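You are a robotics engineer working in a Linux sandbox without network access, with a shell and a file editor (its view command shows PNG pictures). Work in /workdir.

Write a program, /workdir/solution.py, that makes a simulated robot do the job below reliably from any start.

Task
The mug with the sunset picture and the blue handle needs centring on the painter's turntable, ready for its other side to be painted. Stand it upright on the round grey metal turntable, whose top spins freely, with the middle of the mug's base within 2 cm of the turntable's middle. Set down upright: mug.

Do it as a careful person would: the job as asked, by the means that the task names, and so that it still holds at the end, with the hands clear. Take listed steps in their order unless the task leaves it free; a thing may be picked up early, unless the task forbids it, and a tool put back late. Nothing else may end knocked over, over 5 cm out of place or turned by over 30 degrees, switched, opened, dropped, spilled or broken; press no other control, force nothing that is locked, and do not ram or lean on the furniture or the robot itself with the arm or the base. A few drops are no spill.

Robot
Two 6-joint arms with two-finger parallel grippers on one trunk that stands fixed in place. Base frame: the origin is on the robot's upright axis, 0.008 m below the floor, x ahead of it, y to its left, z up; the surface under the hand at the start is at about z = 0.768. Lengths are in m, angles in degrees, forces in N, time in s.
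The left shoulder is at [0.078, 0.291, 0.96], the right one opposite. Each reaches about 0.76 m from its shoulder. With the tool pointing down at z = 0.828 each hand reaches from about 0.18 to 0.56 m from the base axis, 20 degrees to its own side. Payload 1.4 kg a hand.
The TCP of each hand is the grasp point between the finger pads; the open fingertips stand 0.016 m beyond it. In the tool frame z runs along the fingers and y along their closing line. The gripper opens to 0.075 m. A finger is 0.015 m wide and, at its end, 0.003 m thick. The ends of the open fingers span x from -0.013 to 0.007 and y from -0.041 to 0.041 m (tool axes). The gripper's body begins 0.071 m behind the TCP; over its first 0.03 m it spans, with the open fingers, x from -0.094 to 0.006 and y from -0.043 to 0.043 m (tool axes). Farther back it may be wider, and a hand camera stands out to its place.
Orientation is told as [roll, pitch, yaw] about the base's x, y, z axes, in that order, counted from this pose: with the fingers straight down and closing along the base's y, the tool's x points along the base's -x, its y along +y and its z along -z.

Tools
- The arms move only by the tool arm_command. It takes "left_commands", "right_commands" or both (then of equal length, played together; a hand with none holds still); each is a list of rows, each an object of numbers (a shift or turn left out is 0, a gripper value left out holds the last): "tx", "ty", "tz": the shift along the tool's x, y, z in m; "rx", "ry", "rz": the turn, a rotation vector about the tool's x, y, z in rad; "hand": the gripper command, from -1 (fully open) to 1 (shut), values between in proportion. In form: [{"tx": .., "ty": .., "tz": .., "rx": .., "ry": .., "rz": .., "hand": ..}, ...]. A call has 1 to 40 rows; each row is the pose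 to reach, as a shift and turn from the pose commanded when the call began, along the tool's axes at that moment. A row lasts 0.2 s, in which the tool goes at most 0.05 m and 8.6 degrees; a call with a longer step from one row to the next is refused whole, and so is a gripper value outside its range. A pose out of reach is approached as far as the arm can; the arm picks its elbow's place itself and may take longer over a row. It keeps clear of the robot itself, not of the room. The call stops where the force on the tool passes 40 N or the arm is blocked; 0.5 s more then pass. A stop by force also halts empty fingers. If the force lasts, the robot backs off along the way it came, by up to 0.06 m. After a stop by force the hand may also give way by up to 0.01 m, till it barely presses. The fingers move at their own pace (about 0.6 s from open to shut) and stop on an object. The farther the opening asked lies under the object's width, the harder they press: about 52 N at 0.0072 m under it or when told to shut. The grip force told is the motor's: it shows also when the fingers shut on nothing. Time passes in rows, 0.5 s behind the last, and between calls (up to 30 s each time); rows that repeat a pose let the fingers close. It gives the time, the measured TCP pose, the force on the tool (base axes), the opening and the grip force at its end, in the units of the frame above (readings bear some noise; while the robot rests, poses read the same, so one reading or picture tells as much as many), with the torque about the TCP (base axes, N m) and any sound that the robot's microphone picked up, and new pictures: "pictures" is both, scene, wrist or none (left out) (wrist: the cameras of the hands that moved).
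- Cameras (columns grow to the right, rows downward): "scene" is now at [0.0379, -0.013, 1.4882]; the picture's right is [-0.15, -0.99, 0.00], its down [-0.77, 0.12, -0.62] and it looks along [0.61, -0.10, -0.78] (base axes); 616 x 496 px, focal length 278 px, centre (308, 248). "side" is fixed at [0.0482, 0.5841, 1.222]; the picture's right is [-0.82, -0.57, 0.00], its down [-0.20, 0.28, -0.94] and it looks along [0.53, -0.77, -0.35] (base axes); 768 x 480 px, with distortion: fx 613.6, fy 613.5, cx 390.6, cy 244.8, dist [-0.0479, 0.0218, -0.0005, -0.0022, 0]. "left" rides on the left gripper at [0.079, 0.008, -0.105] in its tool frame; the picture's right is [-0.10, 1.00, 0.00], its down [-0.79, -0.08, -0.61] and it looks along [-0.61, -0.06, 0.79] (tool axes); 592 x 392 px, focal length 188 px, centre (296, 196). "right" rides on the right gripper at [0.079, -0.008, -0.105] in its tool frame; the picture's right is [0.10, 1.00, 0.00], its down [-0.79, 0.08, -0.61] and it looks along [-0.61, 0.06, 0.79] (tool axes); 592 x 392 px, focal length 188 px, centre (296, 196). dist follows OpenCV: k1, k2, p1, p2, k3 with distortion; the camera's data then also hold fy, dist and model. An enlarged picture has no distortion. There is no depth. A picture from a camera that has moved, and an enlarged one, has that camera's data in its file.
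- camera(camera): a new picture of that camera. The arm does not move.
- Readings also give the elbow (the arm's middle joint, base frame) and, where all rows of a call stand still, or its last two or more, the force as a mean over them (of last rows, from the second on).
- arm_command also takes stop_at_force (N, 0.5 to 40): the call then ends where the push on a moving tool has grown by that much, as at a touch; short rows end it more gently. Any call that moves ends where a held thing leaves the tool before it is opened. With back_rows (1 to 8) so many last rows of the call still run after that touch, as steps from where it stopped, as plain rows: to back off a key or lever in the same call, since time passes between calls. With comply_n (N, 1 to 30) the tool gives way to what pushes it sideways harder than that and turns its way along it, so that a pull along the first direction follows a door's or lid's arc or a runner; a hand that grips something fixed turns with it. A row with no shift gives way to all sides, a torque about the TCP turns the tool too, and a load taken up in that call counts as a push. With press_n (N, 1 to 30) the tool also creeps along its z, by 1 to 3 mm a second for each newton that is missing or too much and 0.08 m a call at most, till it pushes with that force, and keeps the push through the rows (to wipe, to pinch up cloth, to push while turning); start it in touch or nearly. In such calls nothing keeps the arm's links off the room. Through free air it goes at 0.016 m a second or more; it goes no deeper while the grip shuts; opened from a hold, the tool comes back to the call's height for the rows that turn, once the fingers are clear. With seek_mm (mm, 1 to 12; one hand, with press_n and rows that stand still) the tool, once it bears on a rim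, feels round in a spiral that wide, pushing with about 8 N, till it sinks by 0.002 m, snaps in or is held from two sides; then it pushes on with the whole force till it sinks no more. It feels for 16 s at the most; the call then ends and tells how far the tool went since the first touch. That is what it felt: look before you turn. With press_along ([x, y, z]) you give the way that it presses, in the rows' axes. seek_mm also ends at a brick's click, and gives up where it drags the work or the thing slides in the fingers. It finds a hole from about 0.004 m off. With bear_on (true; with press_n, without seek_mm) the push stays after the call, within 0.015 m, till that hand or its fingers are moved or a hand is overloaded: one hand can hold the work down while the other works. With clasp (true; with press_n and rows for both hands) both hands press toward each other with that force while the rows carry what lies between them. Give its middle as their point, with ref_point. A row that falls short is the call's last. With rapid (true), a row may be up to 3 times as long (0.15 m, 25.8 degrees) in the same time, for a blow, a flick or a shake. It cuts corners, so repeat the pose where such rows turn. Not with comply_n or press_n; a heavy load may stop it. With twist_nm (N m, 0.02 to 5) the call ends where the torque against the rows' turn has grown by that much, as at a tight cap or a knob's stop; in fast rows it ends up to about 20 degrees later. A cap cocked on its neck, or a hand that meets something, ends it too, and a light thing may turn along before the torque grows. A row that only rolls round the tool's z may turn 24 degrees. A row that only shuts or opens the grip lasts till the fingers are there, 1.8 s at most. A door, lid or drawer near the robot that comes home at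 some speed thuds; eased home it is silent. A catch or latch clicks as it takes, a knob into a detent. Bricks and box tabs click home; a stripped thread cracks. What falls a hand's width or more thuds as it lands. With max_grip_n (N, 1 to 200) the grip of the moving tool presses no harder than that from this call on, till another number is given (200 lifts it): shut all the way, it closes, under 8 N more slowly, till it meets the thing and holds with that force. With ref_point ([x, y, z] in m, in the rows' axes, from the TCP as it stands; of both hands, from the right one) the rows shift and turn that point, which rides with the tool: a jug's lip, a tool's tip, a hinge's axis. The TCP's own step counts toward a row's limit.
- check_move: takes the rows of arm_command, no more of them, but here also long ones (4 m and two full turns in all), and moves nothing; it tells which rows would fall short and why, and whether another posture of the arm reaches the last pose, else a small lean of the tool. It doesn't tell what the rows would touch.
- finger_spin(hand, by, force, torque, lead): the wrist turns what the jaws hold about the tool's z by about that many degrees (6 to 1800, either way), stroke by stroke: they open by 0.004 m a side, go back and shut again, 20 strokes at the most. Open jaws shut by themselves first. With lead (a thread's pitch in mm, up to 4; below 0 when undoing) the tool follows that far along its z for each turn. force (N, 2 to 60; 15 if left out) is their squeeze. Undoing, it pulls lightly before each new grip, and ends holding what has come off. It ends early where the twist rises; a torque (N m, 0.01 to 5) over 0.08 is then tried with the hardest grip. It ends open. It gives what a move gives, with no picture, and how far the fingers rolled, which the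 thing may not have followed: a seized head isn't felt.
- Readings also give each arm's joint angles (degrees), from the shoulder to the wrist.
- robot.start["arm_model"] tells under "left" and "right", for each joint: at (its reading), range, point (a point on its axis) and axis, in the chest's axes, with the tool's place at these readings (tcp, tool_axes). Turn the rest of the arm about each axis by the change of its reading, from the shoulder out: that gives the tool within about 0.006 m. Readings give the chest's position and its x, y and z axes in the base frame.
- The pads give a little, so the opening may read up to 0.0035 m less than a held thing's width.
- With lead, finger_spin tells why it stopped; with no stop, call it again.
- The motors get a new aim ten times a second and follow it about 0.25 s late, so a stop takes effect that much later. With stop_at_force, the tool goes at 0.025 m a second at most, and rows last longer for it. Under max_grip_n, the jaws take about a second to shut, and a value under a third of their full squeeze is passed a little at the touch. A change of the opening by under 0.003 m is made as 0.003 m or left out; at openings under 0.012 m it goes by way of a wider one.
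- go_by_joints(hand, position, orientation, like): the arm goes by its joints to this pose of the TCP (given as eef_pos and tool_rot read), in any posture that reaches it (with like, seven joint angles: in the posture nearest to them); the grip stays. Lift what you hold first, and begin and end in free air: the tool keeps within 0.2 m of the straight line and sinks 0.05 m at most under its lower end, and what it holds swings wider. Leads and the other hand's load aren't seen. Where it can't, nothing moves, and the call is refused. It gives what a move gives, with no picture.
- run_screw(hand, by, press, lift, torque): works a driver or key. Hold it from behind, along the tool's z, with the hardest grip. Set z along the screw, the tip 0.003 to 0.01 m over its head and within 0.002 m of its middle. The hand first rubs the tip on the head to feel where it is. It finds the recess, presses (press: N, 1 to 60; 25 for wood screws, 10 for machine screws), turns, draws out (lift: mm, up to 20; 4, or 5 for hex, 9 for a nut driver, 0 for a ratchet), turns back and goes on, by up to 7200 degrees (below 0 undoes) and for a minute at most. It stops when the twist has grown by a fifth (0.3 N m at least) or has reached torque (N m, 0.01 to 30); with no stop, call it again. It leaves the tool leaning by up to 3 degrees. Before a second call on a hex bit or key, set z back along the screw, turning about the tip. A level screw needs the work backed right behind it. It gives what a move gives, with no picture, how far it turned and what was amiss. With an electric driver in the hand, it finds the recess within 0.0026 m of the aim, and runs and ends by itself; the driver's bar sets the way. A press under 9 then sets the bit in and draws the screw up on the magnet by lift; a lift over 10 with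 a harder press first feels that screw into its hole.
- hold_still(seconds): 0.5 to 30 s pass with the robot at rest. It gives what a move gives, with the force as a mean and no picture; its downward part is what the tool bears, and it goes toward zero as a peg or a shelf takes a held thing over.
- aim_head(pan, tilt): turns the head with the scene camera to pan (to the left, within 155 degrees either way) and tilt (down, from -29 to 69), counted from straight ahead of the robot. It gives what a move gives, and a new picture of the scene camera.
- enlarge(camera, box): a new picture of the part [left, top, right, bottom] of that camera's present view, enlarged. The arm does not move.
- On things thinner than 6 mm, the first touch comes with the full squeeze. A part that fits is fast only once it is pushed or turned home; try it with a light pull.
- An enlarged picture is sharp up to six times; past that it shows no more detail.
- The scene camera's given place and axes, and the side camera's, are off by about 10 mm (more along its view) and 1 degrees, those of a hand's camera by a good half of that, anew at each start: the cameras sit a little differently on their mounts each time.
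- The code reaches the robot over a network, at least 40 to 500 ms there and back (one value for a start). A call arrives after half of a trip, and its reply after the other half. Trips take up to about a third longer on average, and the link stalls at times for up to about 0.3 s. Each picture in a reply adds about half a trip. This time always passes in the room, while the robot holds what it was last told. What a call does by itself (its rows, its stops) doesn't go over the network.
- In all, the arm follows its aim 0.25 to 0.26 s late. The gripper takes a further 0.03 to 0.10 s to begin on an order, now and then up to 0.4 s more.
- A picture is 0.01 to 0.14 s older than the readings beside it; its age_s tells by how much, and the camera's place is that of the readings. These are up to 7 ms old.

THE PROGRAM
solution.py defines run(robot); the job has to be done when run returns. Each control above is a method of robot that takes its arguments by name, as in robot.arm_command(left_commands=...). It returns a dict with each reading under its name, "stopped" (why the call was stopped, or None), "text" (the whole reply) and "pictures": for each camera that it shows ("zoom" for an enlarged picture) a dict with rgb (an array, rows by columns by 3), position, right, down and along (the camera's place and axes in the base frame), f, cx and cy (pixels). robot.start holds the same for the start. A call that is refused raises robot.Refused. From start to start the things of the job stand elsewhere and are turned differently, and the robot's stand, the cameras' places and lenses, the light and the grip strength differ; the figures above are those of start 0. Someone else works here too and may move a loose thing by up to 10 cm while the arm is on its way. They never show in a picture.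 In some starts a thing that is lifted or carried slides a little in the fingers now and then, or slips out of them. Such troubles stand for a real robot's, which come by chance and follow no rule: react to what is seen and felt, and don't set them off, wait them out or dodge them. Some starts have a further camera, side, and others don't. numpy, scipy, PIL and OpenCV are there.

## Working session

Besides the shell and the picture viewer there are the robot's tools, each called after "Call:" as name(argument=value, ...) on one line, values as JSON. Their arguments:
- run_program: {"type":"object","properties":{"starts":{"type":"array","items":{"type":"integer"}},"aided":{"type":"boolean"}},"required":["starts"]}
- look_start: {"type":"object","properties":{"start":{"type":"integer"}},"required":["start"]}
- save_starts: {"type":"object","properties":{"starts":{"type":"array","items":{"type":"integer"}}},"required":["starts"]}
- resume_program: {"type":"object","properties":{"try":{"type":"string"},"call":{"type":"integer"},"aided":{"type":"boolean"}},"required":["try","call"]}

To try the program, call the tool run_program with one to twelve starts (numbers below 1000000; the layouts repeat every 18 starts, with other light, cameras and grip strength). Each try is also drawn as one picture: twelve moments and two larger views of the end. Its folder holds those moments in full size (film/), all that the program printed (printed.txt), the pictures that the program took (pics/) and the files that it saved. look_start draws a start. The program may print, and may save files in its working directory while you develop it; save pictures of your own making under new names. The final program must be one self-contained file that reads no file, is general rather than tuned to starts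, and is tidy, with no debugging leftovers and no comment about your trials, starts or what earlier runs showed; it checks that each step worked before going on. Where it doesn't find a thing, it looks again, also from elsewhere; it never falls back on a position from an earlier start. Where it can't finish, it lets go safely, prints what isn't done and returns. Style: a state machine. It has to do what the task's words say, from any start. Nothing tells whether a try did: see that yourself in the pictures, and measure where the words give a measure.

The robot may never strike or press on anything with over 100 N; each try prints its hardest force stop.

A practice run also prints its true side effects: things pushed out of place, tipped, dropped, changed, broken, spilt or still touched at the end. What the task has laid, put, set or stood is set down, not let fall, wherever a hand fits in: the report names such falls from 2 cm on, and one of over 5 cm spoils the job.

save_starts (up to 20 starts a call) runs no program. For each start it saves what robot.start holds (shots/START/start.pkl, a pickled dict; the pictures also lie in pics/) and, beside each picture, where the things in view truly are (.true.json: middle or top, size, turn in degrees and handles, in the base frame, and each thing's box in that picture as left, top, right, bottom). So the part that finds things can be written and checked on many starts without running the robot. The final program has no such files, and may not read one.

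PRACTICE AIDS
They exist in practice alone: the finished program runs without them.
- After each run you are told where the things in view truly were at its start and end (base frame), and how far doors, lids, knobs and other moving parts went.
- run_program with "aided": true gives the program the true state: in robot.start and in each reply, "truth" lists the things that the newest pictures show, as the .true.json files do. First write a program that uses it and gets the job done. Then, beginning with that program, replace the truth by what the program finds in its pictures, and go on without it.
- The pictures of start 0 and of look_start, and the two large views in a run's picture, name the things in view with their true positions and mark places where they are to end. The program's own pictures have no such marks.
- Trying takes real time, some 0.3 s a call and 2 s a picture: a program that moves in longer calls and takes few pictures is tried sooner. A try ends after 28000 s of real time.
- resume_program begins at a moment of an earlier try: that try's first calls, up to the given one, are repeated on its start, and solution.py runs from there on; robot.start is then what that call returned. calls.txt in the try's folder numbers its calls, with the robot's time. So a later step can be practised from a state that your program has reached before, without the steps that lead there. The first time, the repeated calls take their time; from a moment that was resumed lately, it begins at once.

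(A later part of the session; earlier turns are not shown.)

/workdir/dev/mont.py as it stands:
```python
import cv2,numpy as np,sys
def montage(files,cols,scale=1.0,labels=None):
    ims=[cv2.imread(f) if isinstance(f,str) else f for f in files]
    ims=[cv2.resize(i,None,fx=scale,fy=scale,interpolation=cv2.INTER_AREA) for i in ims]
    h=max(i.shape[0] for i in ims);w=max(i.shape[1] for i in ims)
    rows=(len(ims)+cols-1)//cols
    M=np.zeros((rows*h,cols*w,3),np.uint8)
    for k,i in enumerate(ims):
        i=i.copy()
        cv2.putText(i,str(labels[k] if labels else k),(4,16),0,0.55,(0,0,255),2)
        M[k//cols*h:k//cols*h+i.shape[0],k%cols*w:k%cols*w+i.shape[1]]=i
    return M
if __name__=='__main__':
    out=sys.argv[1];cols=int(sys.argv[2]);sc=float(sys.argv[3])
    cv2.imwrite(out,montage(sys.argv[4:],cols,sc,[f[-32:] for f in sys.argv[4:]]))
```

View /workdir/dev/m1.png

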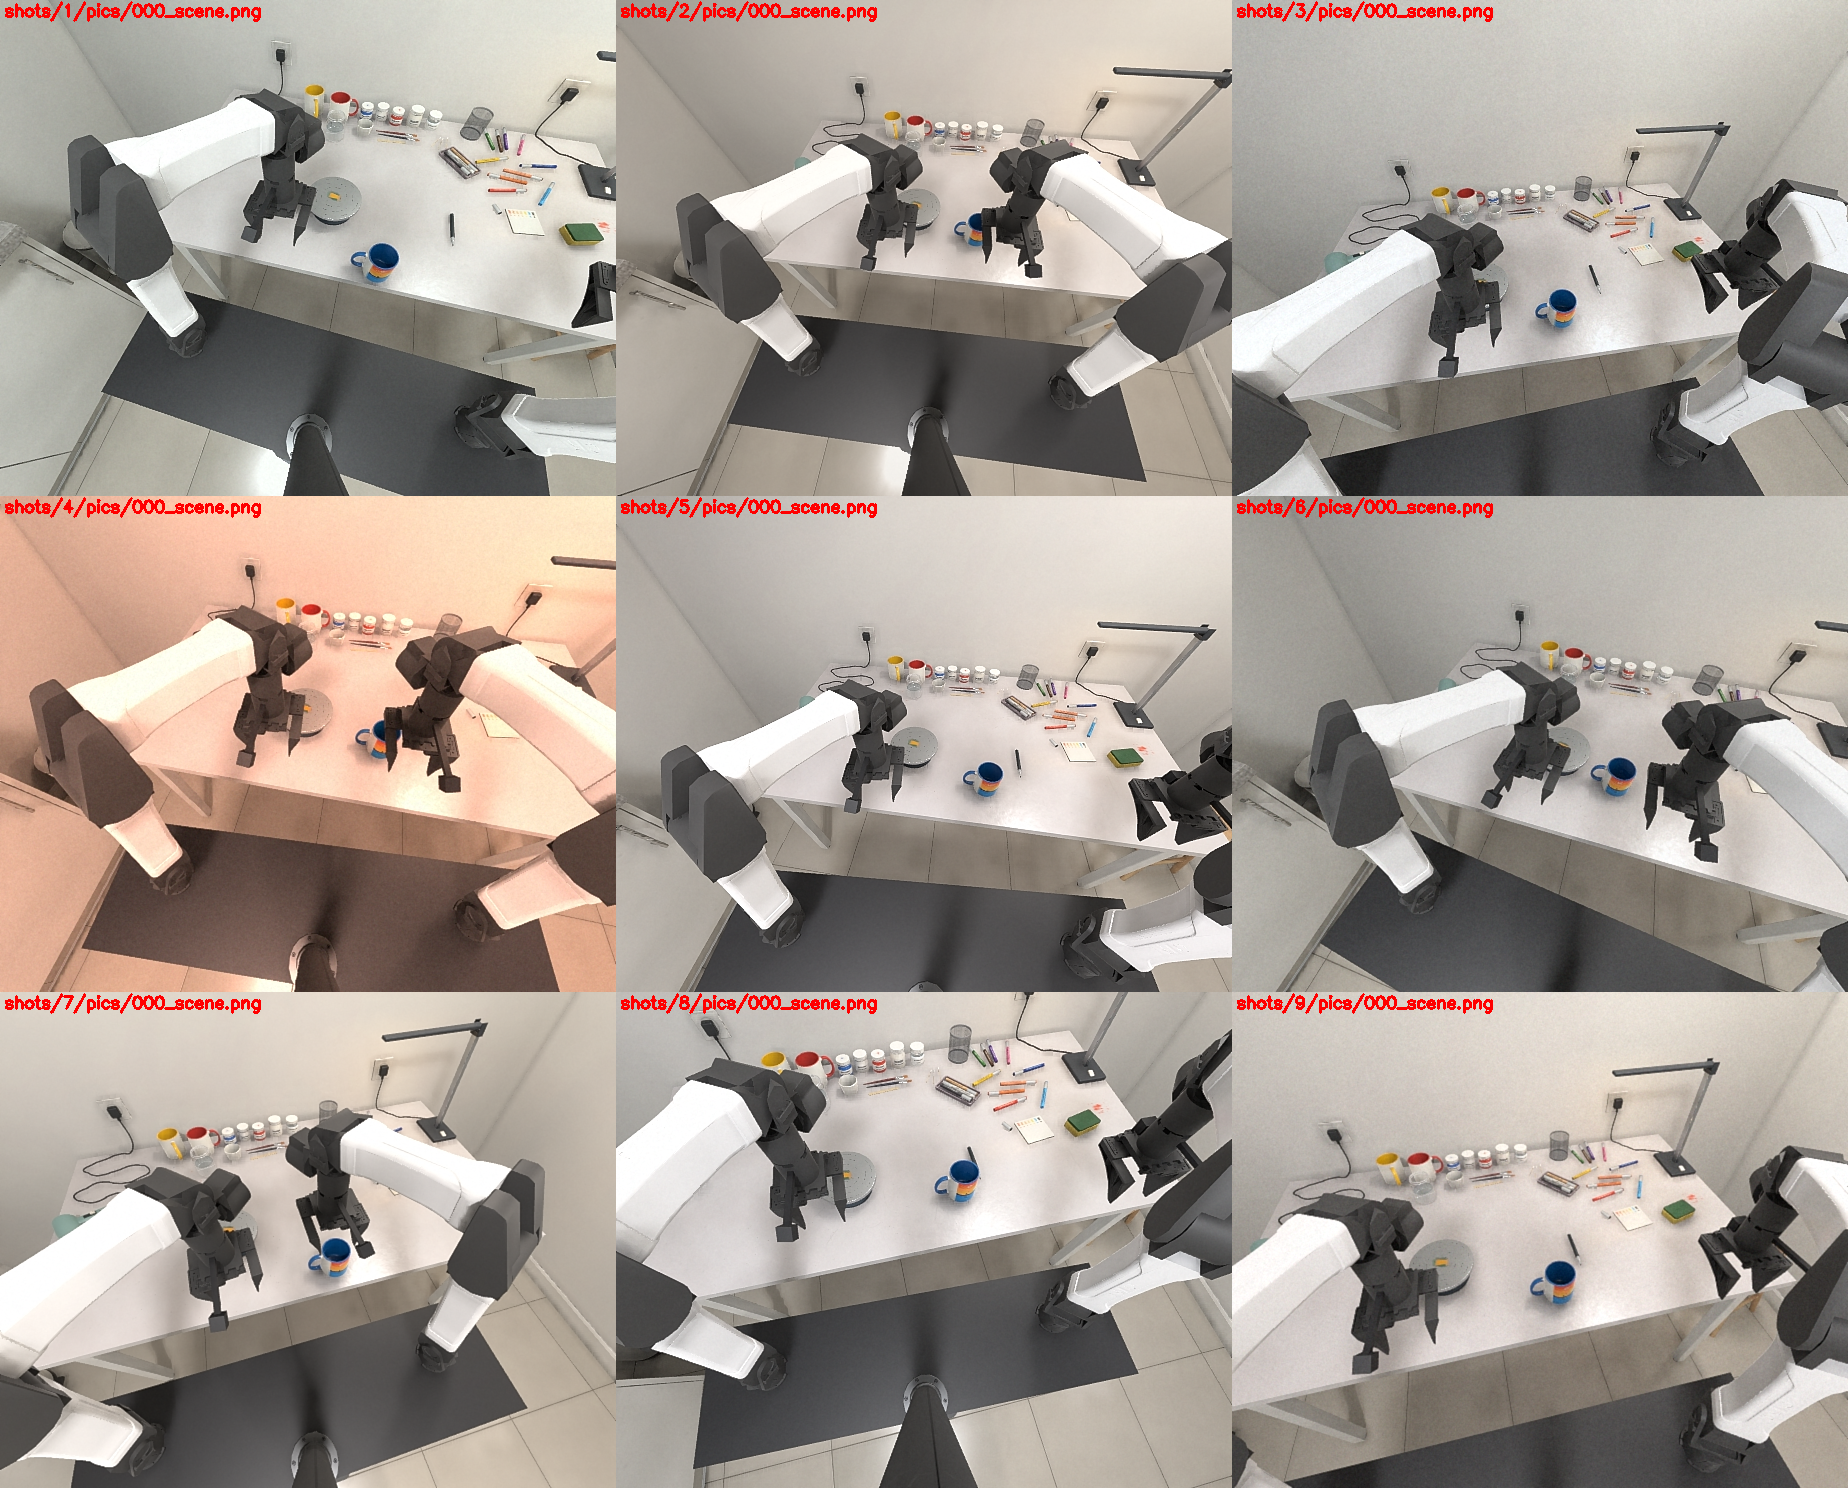

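View /workdir/dev/m2.png

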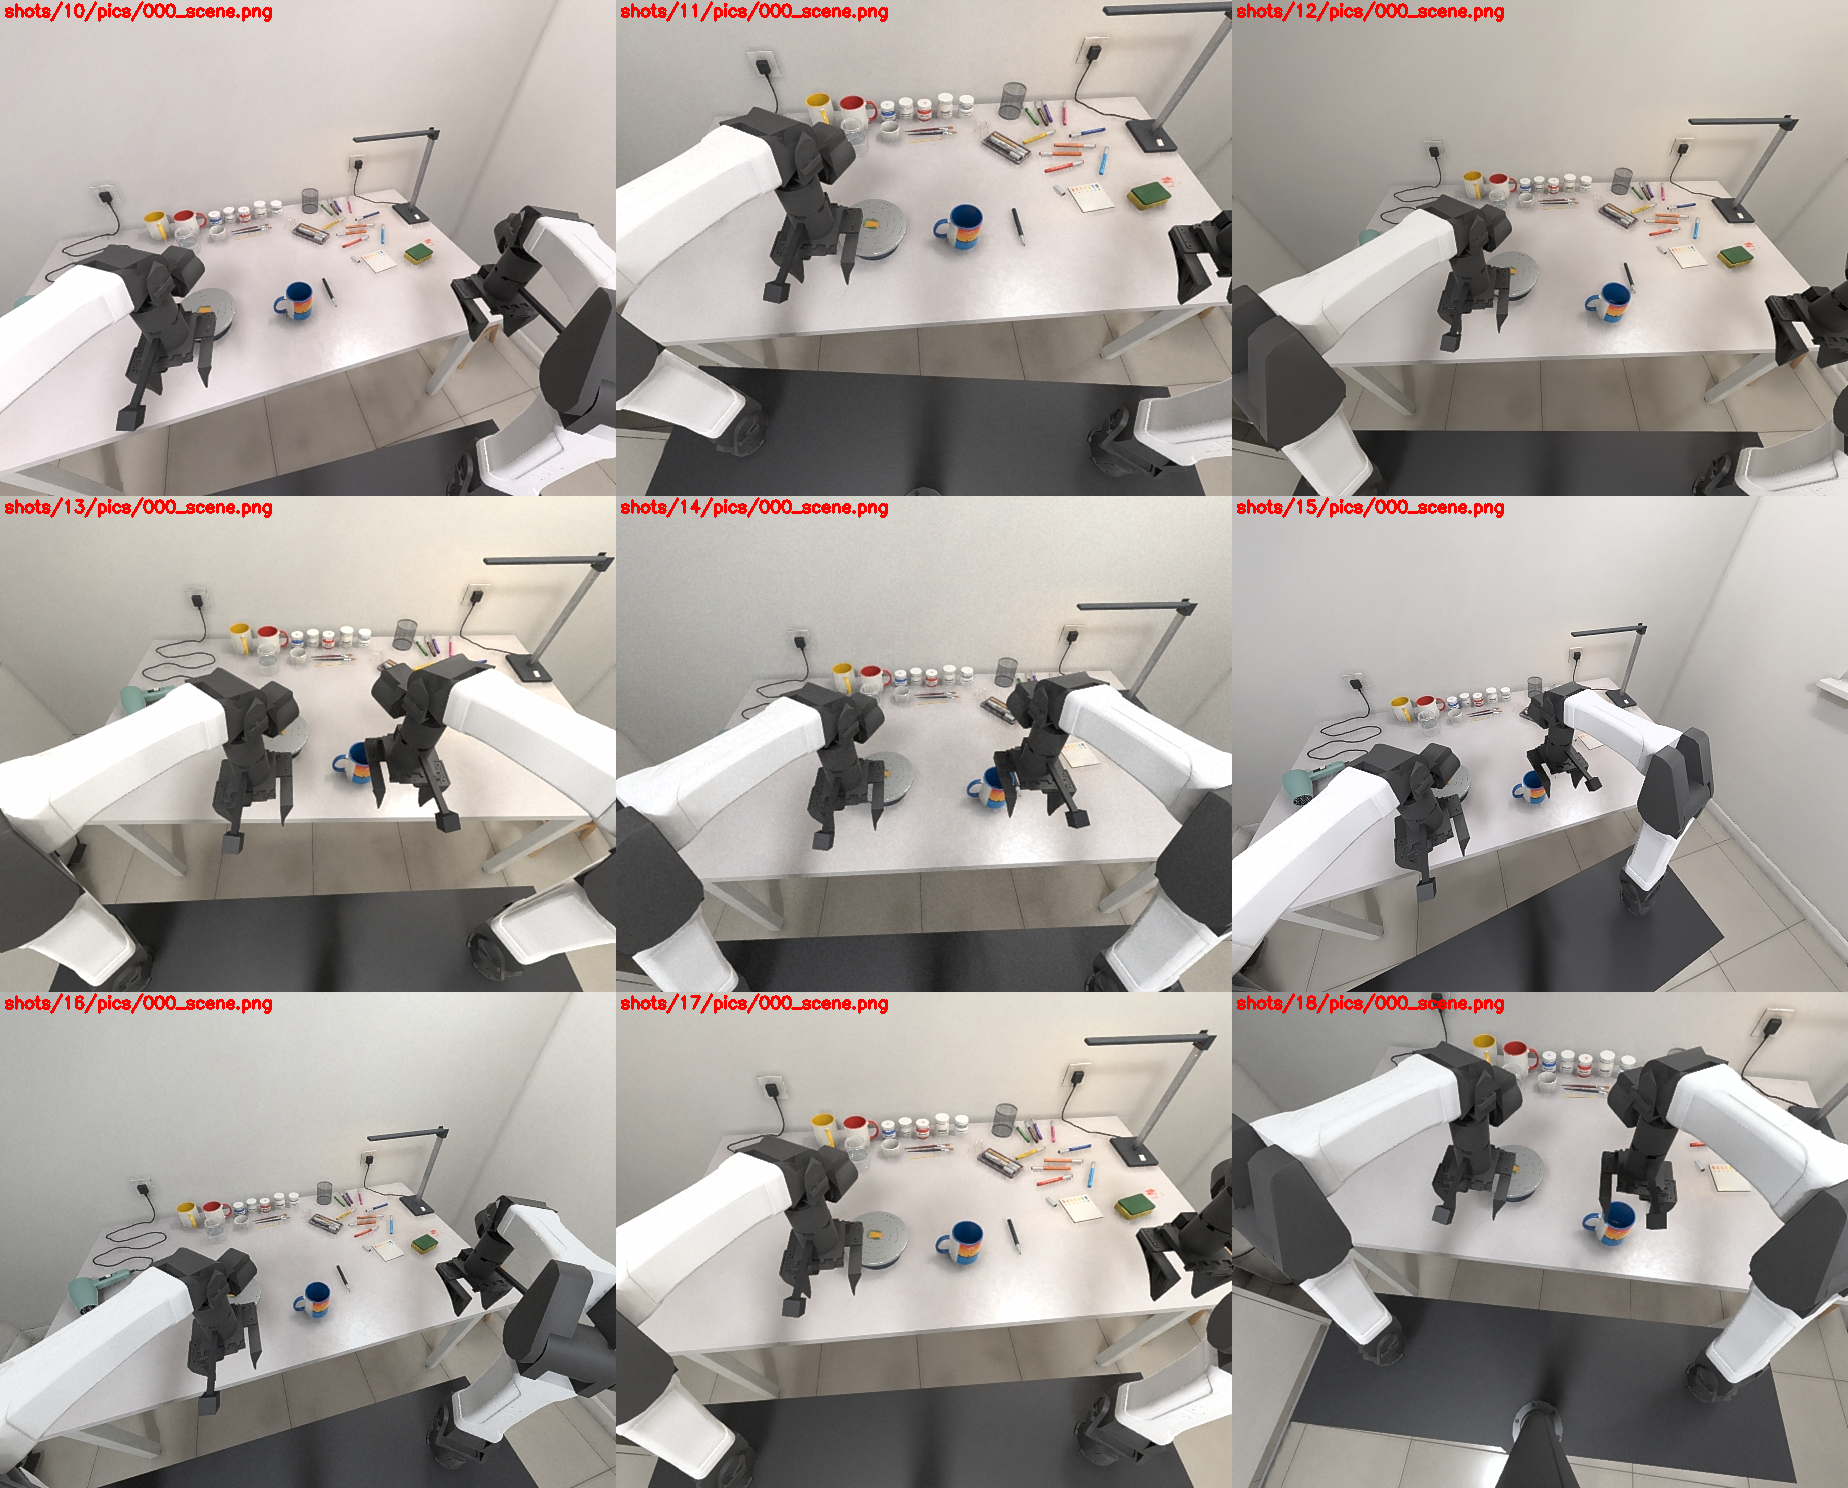

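View /workdir/dev/m3.png

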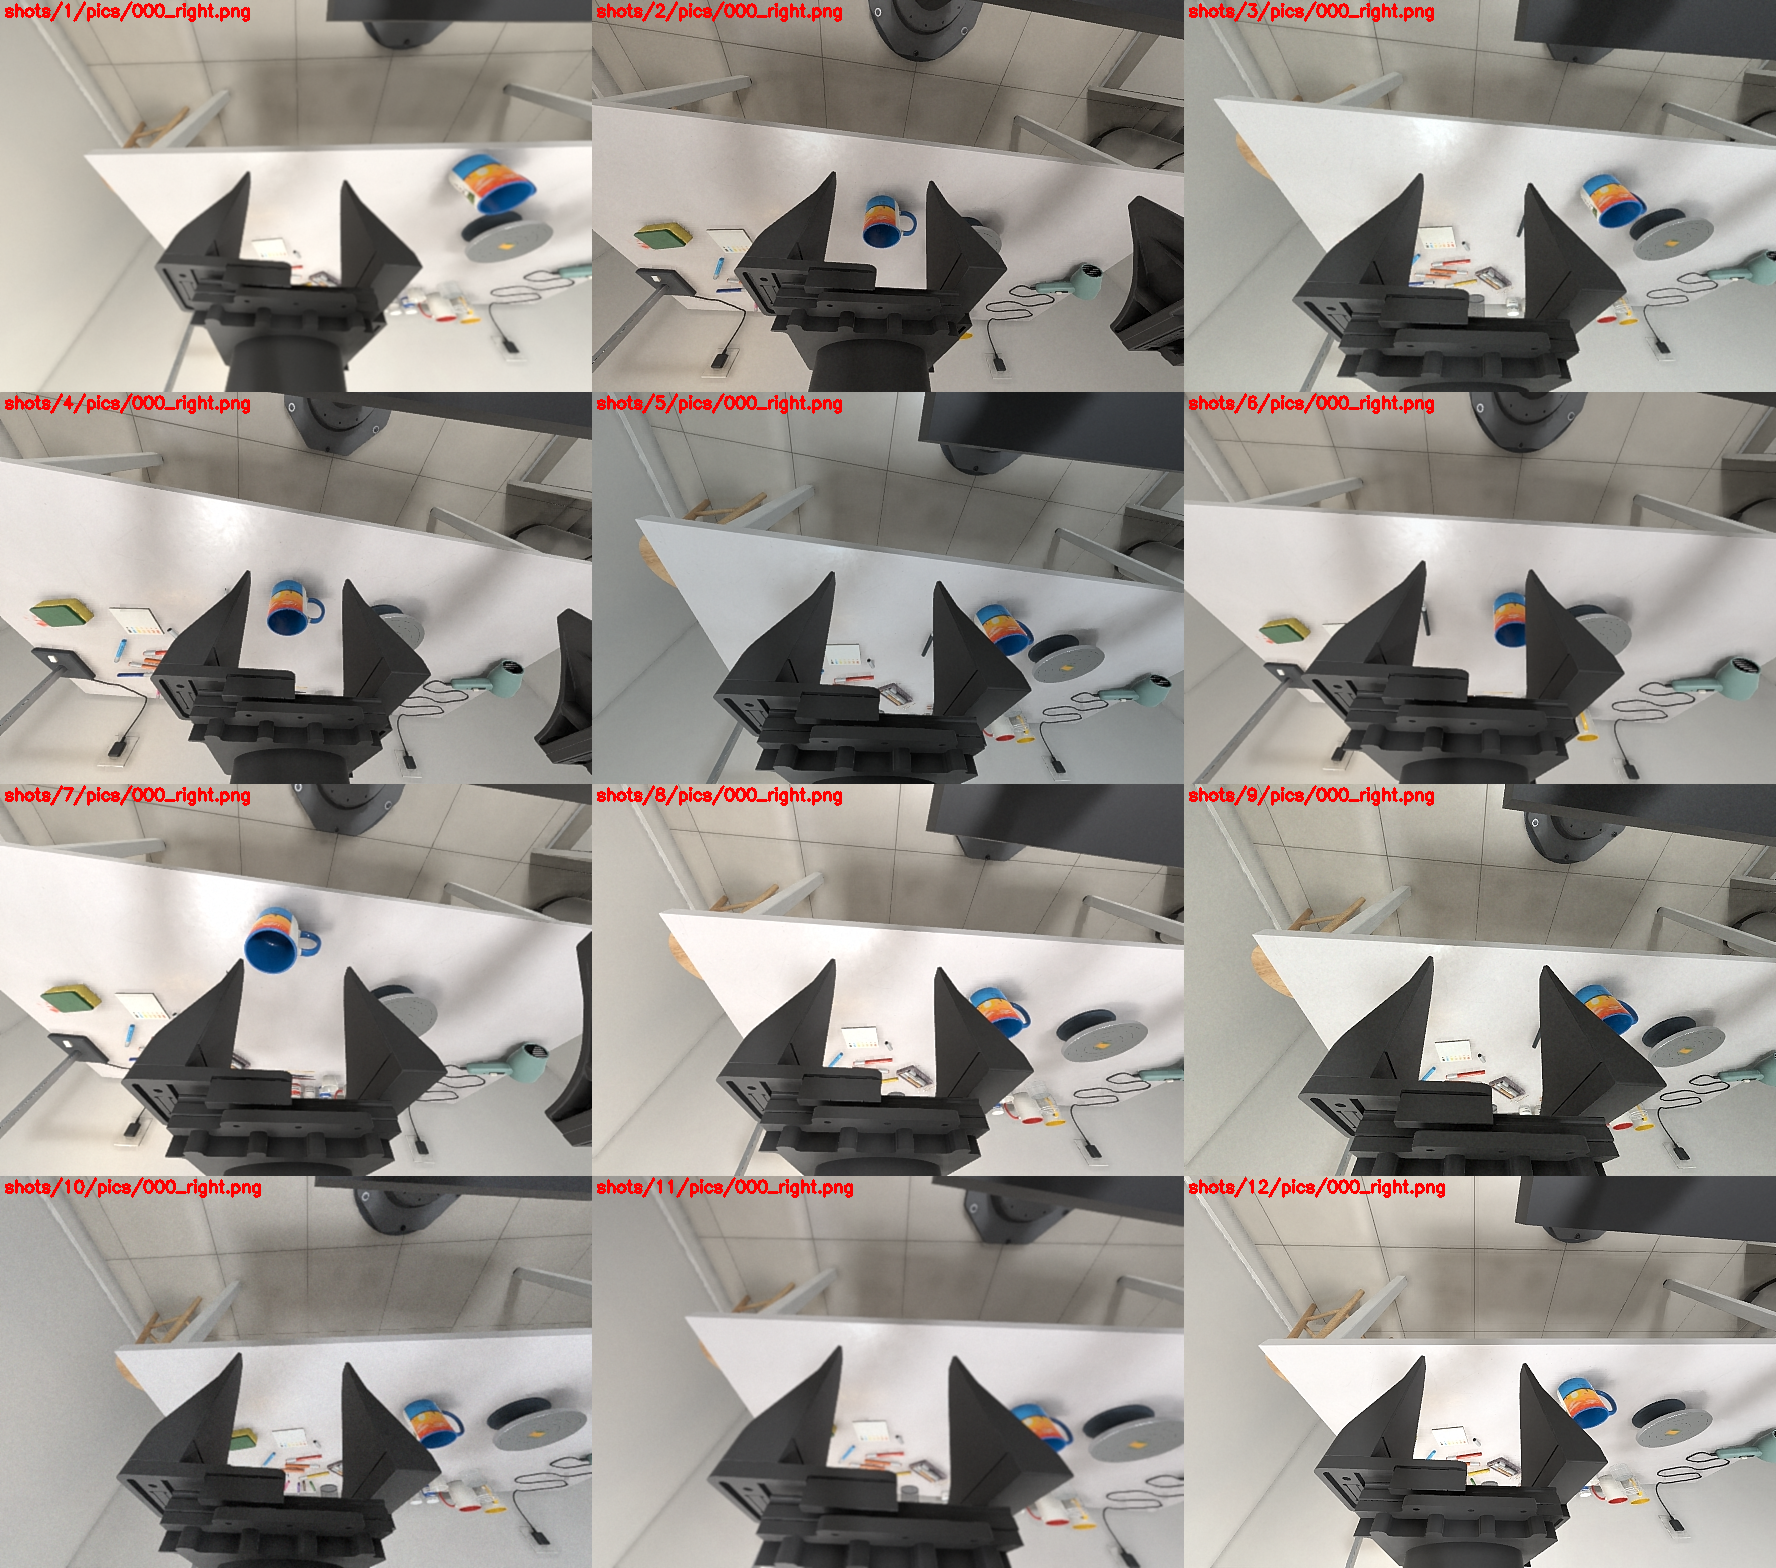

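View /workdir/dev/m4.png

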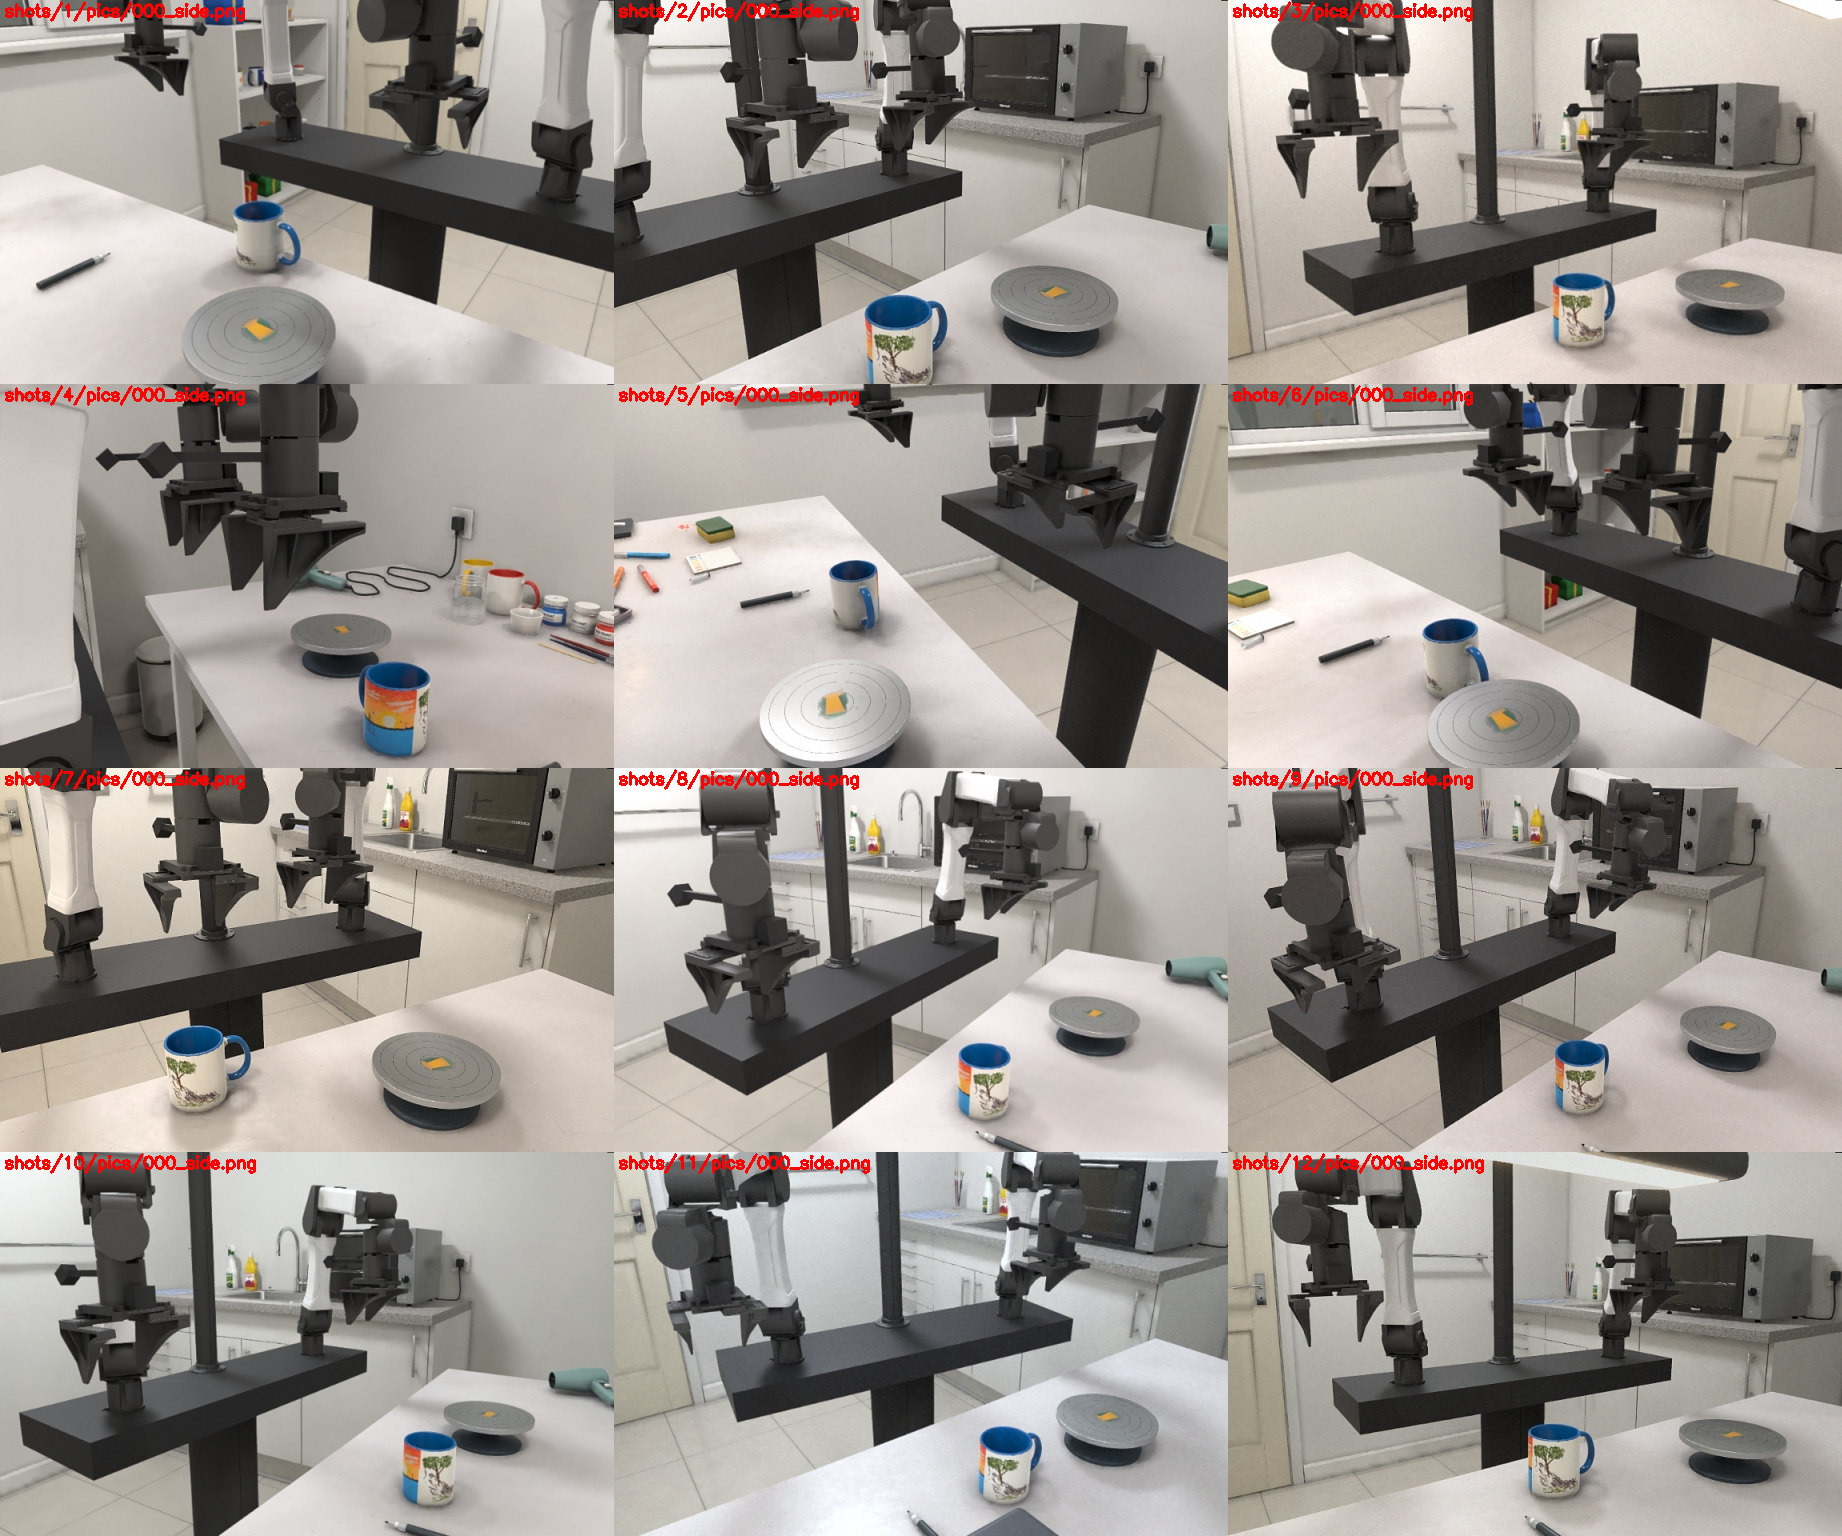

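```bash
cd /workdir && cat > dev/base.py <<'E'
import numpy as np, pickle
from scipy.spatial.transform import Rotation as Rot
R0=np.diag([-1.,1,-1])
SH={'left':np.array([0.06,0.3]),'right':np.array([0.06,-0.3])}
def tool_R(az,tilt):
    return Rot.from_euler('z',az,degrees=True).as_matrix()@Rot.from_euler('y',-tilt,degrees=True).as_matrix()@R0
class Bot:
    def __init__(s,robot):
        s.r=robot; s.last=robot.start; s.log=[]; s.truth={}; s.note('start',robot.start)
    def note(s,tag,rep):
        if 'left_eef_pos' in rep: s.last=rep
        tr=rep.get('truth')
        if tr:
            if isinstance(tr,dict): tr=tr.get('things',[])
            for t in tr: s.truth[t['name']]=t
        s.log.append((tag,rep)); return rep
    def save(s): pickle.dump(s.log,open('log.pkl','wb'))
    def pose(s,h):
        return np.array(s.last[h+'_eef_pos']),Rot.from_euler('xyz',s.last[h+'_tool_rot'],degrees=True).as_matrix()@R0
    def show(s,tag,h):
        l=s.last
        print(tag,'t',l['t'],l[h+'_eef_pos'],l[h+'_tool_rot'],'F',l[h+'_contact_force'],'T',l[h+'_wrist_torque'],'o',l[h+'_opening'],l[h+'_grip_force'],'q',l[h+'_joint angles'],l['stopped'])
    def move(s,h,p,R=None,step=0.03,rstep=6,hand=None,tag='move',hold=0,**kw):
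        p0,Rc=s.pose(h)
        d=Rc.T@(np.array(p)-p0); rv=np.zeros(3) if R is None else Rot.from_matrix(Rc.T@R).as_rotvec()
        n=int(min(40-hold,max(1,np.ceil(np.linalg.norm(d)/step),np.ceil(np.degrees(np.linalg.norm(rv))/rstep))))
        rows=[]
        for i in list(range(1,n+1))+[n]*hold:
            k=i/n
            row=dict(zip(('tx','ty','tz','rx','ry','rz'),map(float,np.r_[d*k,rv*k])))
            if hand is not None: row['hand']=hand
            rows.append(row)
        rep=s.note(tag,s.r.arm_command(**{h+'_commands':rows},**kw))
        s.show(tag+' ->'+str(np.round(p,4)),h); return rep
    def grip(s,h,v,n=1,tag='grip',**kw):
        rep=s.note(tag,s.r.arm_command(**{h+'_commands':[{'hand':v}]*n},**kw)); s.show(tag,h); return rep
    def zoom(s,cam,pic,P,half,tag='zoom'):
        d=np.array(P)-pic['position']; z=d@pic['along']
        u=pic['cx']+pic['f']*(d@pic['right'])/z; v=pic['cy']+pic['f']*(d@pic['down'])/z
        H,W=pic['rgb'].shape[:2]
        hh=pic['f']*half/z; hw=hh*W/H
        box=[int(max(0,u-hw)),int(max(0,v-hh)),int(min(W,u+hw)),int(min(H,v+hh))]
        rep=s.note(tag,s.r.enlarge(camera=cam,box=box))
        z=rep['pictures']['zoom']; print(tag,box,z['rgb'].shape,{k:v for k,v in z.items() if k!='rgb'})
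        return z
E
cat dev/base.py > solution.py; cat >> solution.py <<'E'
def run(robot):
    b=Bot(robot)
    try:
        print(robot.start.get('truth'))
        b.move('left',[0.25,0.44,1.02],tool_R(0,0))
        b.move('right',[0.25,-0.44,1.02],tool_R(30,0))
        r=b.note('head',robot.aim_head(pan=0,tilt=52)); print(r['text']); print([k for k in r])
        sc=r['pictures']['scene']
        mug=np.array(b.truth['sunset mug']['centre']); top=np.array(b.truth['middle of the banding wheel']['top'])
        b.zoom('scene',sc,mug,0.11); b.zoom('scene',sc,top,0.13)
        print(b.log[-1][1]['text'],list(b.log[-1][1]))
        rim=mug+[0,0,0.048]
        d=rim[:2]-SH['left']; az=np.degrees(np.arctan2(d[1],d[0])+np.arcsin(0.039/np.linalg.norm(d)))
        R=tool_R(az,42)
        g=rim+R[:,1]*0.039
        r=b.move('left',g-R[:,2]*0.06+[0,0,0.07],R,pictures='both')
        r=b.move('left',g+[0,0,0.05],R,pictures='both')
        r=b.move('left',g+[0,0,0.05],R,pictures='both')
        b.zoom('left',r['pictures']['left'],mug+[0,0,0.03],0.1)
        b.zoom('scene',sc,rim,0.13)
        r=b.note('side',robot.camera(camera='side'))
        b.zoom('side',r['pictures']['side'],rim+[0,0,0.04],0.13)
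        r=b.note('right',robot.camera(camera='right'))
        b.zoom('right',r['pictures']['right'],rim+[0,0,0.04],0.13)
        r=b.grip('left',1,pictures='wrist')
        print(robot.check_move(left_commands=[{'tz':0.3}]))
    finally: b.save()
E
```

```text
(no output)
```

Call:
run_program(starts=[0], aided=true)

```text
start 0: the program ran to its end; ended at 21 s after 16 calls; force stops 0; side effects: none; picture: runs/002_start0/film.png
truly, at the start (base frame, m): sunset mug middle [0.416, -0.13, 0.816], turned -91.0 degrees; middle of the banding wheel top [0.557, 0.134, 0.83], turned -91.0 degrees; wheel head middle [0.557, 0.134, 0.824], turned to -0.0 degrees (shut 0.0, open 360.0); banding wheel middle [0.557, 0.134, 0.788], turned -91.0 degrees; black paint marker middle [0.556, -0.266, 0.774], turned -91.0 degrees
truly, at the end (base frame, m): sunset mug middle [0.416, -0.13, 0.816], turned -91.0 degrees; middle of the banding wheel top [0.557, 0.134, 0.83], turned -91.0 degrees; black paint marker middle [0.556, -0.266, 0.774], turned -91.0 degrees; wheel head middle [0.557, 0.134, 0.824], turned to -0.0 degrees (shut 0.0, open 360.0); banding wheel middle [0.557, 0.134, 0.788], turned -91.0 degrees; cap of the black marker middle [0.676, -0.423, 0.774], turned -65.0 degrees
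truly, parts that move: wheel head turns from 0 (shut) to 360 (open) degrees: -0 at the start, -0 to -0 on the way, -0 at the end; nib of the black marker slides from 0 (shut) to 3 (open) mm: -0 at the start, -0 to -0 on the way, -0 at the end
 0, 435, 239] (392, 592, 3) {'position': array([ 0.3622, -0.0045,  0.9397]), 'right': array([0.7711, 0.6332, 0.0674]), 'down': array([ 0.0627, -0.181 ,  0.9815]), 'along': array([ 0.6337, -0.7525, -0.1793]), 'f': 284.6, 'cx': 382.1, 'cy': 296.0, 'age_s': 0.046}
zoom [295, 231, 419, 331] (496, 616, 3) {'position': array([ 0.0385, -0.    ,  1.4877]), 'right': array([-5.e-04, -1.e+00,  0.e+00]), 'down': array([-7.871e-01,  4.000e-04, -6.168e-01]), 'along': array([ 6.168e-01, -3.000e-04, -7.871e-01]), 'f': 1377.0, 'cx': 65.0, 'cy': 84.3, 'age_s': 0.038}
zoom [313, 168, 611, 354] (480, 768, 3) {'position': array([0.0482, 0.5841, 1.222 ]), 'right': array([-0.8246, -0.5657,  0.    ]), 'down': array([-0.1954,  0.2847, -0.9385]), 'along': array([ 0.5309, -0.7739, -0.3453]), 'f': 1569.1, 'cx': 198.6, 'cy': 197.9, 'age_s': 0.028}
zoom [277, 217, 454, 335] (392, 592, 3) {'position': array([ 0.1849, -0.4855,  1.1254]), 'right': array([-5.825e-01,  8.128e-01, -6.000e-04]), 'down': array([0.6441, 0.4619, 0.6097]), 'along': array([ 0.4959,  0.3548, -0.7926]), 'f': 626.0, 'cx': 65.1, 'cy': -69.8, 'age_s': 0.036}
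grip t 20.2 [0.4464, -0.1048, 0.9162] [0.4, -42.4, -46.7] F [-2.8, 2.2, 0.0] T [0.01, 0.0, -0.03] o 0.0 40.1 q [46.4, 37.8, 0.0, 76.4, 23.4, 90.2, -0.2] None
{'stopped': None, 'text': 'left hand would fall short: row 1 (row 1: the arm is stretched; short by 0.145 m and 0.0 degrees; no clear posture reaches the last pose from here)', 'left hand would fall short': 'row 1 (row 1: the arm is stretched; short by 0.145 m and 0.0 degrees; no clear posture reaches the last pose from here)', 'truth': [{'name': 'sunset mug', 'centre': [0.416, -0.13, 0.816], 'size': [0.124, 0.082, 0.096], 'yaw': -91.0, 'tilt': 0, 'foot_top_z': [0.768, 0.864]}, {'name': 'middle of the banding wheel', 'top': [0.557, 0.134, 0.83], 'size': [0.12, 0.12], 'yaw': -91.0}, {'name': 'black paint marker', 'centre': [0.556, -0.266, 0.774], 'size': [0.013, 0.012, 0.124], 'yaw': -91.0, 'tilt': 90, 'foot_top_z': [0.768, 0.78]}, {'name': 'wheel head', 'centre': [0.557, 0.134, 0.824], 'moves': 'turns', 'axis': [0.0, 0.0, 1.0], 'pivot': [0.557, 0.134, 0.824], 'now': -0.0, 'shut_open': [0.0, 360.0]}, {'name': 'banding wheel', 'centre': [0.557, 0.134, 0.788], 'size': [0.14, 0.14, 0.04], 'yaw': -91.0, 'tilt': 0, 'foot_top_z': [0.768, 0.808]}, {'name': 'cap of the black marker', 'centre': [0.676, -0.423, 0.774], 'size': [0.013, 0.012, 0.04], 'yaw': -65.0, 'tilt': 90, 'foot_top_z': [0.768, 0.78]}], 'pictures': {}}
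```

```bash
cd /workdir && ls runs/002_start0 runs/002_start0/pics; cat runs/002_start0/calls.txt | cut -c1-100; grep -E "^(move|zoom)" runs/002_start0/printed.txt | cut -c1-230; python3 dev/mont.py dev/m1.png 3 1 $(ls runs/002_start0/pics/*zoom*.png) $(ls runs/002_start0/pics/*left*.png | tail -4 | sed -n '1p;3p;4p')
```

```text
runs/002_start0:
calls.txt
film
film.png
log.pkl
pics
printed.txt
solution.py

runs/002_start0/pics:
000_left.json
000_left.png
000_right.json
000_right.png
000_scene.json
000_scene.png
000_side.json
000_side.png
004_scene.json
004_scene.png
005_zoom.json
005_zoom.png
006_zoom.json
006_zoom.png
007_left.json
007_left.png
007_scene.json
007_scene.png
008_left.json
008_left.png
008_scene.json
008_scene.png
009_left.json
009_left.png
009_scene.json
009_scene.png
010_zoom.json
010_zoom.png
011_zoom.json
011_zoom.png
012_side.json
012_side.png
013_zoom.json
013_zoom.png
014_right.json
014_right.png
015_zoom.json
015_zoom.png
016_left.json
016_left.png
1 2.7 s arm_command
2 5.9 s arm_command
3 7.3 s aim_head
4 7.7 s enlarge
5 8.1 s enlarge
6 12.9 s arm_command
7 14.6 s arm_command
8 15.9 s arm_command
9 16.5 s enlarge
10 17.0 s enlarge
11 17.4 s camera
12 17.8 s enlarge
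13 18.3 s camera
14 18.7 s enlarge
15 20.2 s arm_command
16 20.7 s check_move
move ->[0.25 0.44 1.02] t 2.7 [0.2492, 0.4401, 1.0195] [0.5, 0.1, 0.2] F [-2.7, -2.2, -2.8] T [0.09, 0.0, 0.06] o 0.0749 0.1 q [-30.7, 0.3, 0.0, 95.3, 84.2, 90.5, -30.5] None
move ->[ 0.25 -0.44  1.02] t 5.9 [0.2486, -0.4377, 1.02] [0.1, 0.1, 30.0] F [-3.0, 3.6, -4.0] T [-0.07, -0.03, -0.06] o 0.0749 0.0 q [-27.0, -3.1, 0.0, 98.5, 84.7, 90.0, -57.1] None
zoom [305, 250, 405, 330] (496, 616, 3) {'position': array([ 0.0385, -0.    ,  1.4877]), 'right': array([-5.e-04, -1.e+00,  0.e+00]), 'down': array([-7.871e-01,  4.000e-04, -6.168e-01]), 'along': array([ 6.168e-01, -3.000e-04, -7.
zoom [209, 204, 316, 290] (496, 616, 3) {'position': array([ 0.0385, -0.    ,  1.4877]), 'right': array([-5.e-04, -1.e+00,  0.e+00]), 'down': array([-7.871e-01,  4.000e-04, -6.168e-01]), 'along': array([ 6.168e-01, -3.000e-04, -7.
move ->[ 0.4165 -0.074   0.9786] t 12.9 [0.4142, -0.0729, 0.9867] [-1.0, -42.5, -45.4] F [-5.3, 6.6, -3.1] T [-0.04, -0.01, -0.03] o 0.0749 0.1 q [46.2, 25.2, 0.0, 79.8, 32.6, 89.5, 0.6] None
move ->[ 0.4442 -0.1031  0.914 ] t 14.6 [0.4435, -0.1049, 0.9148] [0.0, -42.0, -46.8] F [-7.1, 8.8, -2.8] T [-0.1, 0.01, 0.0] o 0.0749 0.1 q [46.5, 37.8, 0.0, 76.5, 23.8, 89.8, -0.2] None
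move ->[ 0.4442 -0.1031  0.914 ] t 15.9 [0.4444, -0.1043, 0.9155] [0.2, -42.1, -46.7] F [-0.1, 0.2, -0.1] T [0.03, 0.03, -0.04] o 0.0749 0.0 q [46.5, 37.7, 0.0, 76.4, 23.8, 90.0, -0.2] None
zoom [43, 0, 435, 239] (392, 592, 3) {'position': array([ 0.3622, -0.0045,  0.9397]), 'right': array([0.7711, 0.6332, 0.0674]), 'down': array([ 0.0627, -0.181 ,  0.9815]), 'along': array([ 0.6337, -0.7525, -0.1793]), 'f': 284.6, '
zoom [295, 231, 419, 331] (496, 616, 3) {'position': array([ 0.0385, -0.    ,  1.4877]), 'right': array([-5.e-04, -1.e+00,  0.e+00]), 'down': array([-7.871e-01,  4.000e-04, -6.168e-01]), 'along': array([ 6.168e-01, -3.000e-04, -7.
zoom [313, 168, 611, 354] (480, 768, 3) {'position': array([0.0482, 0.5841, 1.222 ]), 'right': array([-0.8246, -0.5657,  0.    ]), 'down': array([-0.1954,  0.2847, -0.9385]), 'along': array([ 0.5309, -0.7739, -0.3453]), 'f': 1569.
zoom [277, 217, 454, 335] (392, 592, 3) {'position': array([ 0.1849, -0.4855,  1.1254]), 'right': array([-5.825e-01,  8.128e-01, -6.000e-04]), 'down': array([0.6441, 0.4619, 0.6097]), 'along': array([ 0.4959,  0.3548, -0.7926]), '
```

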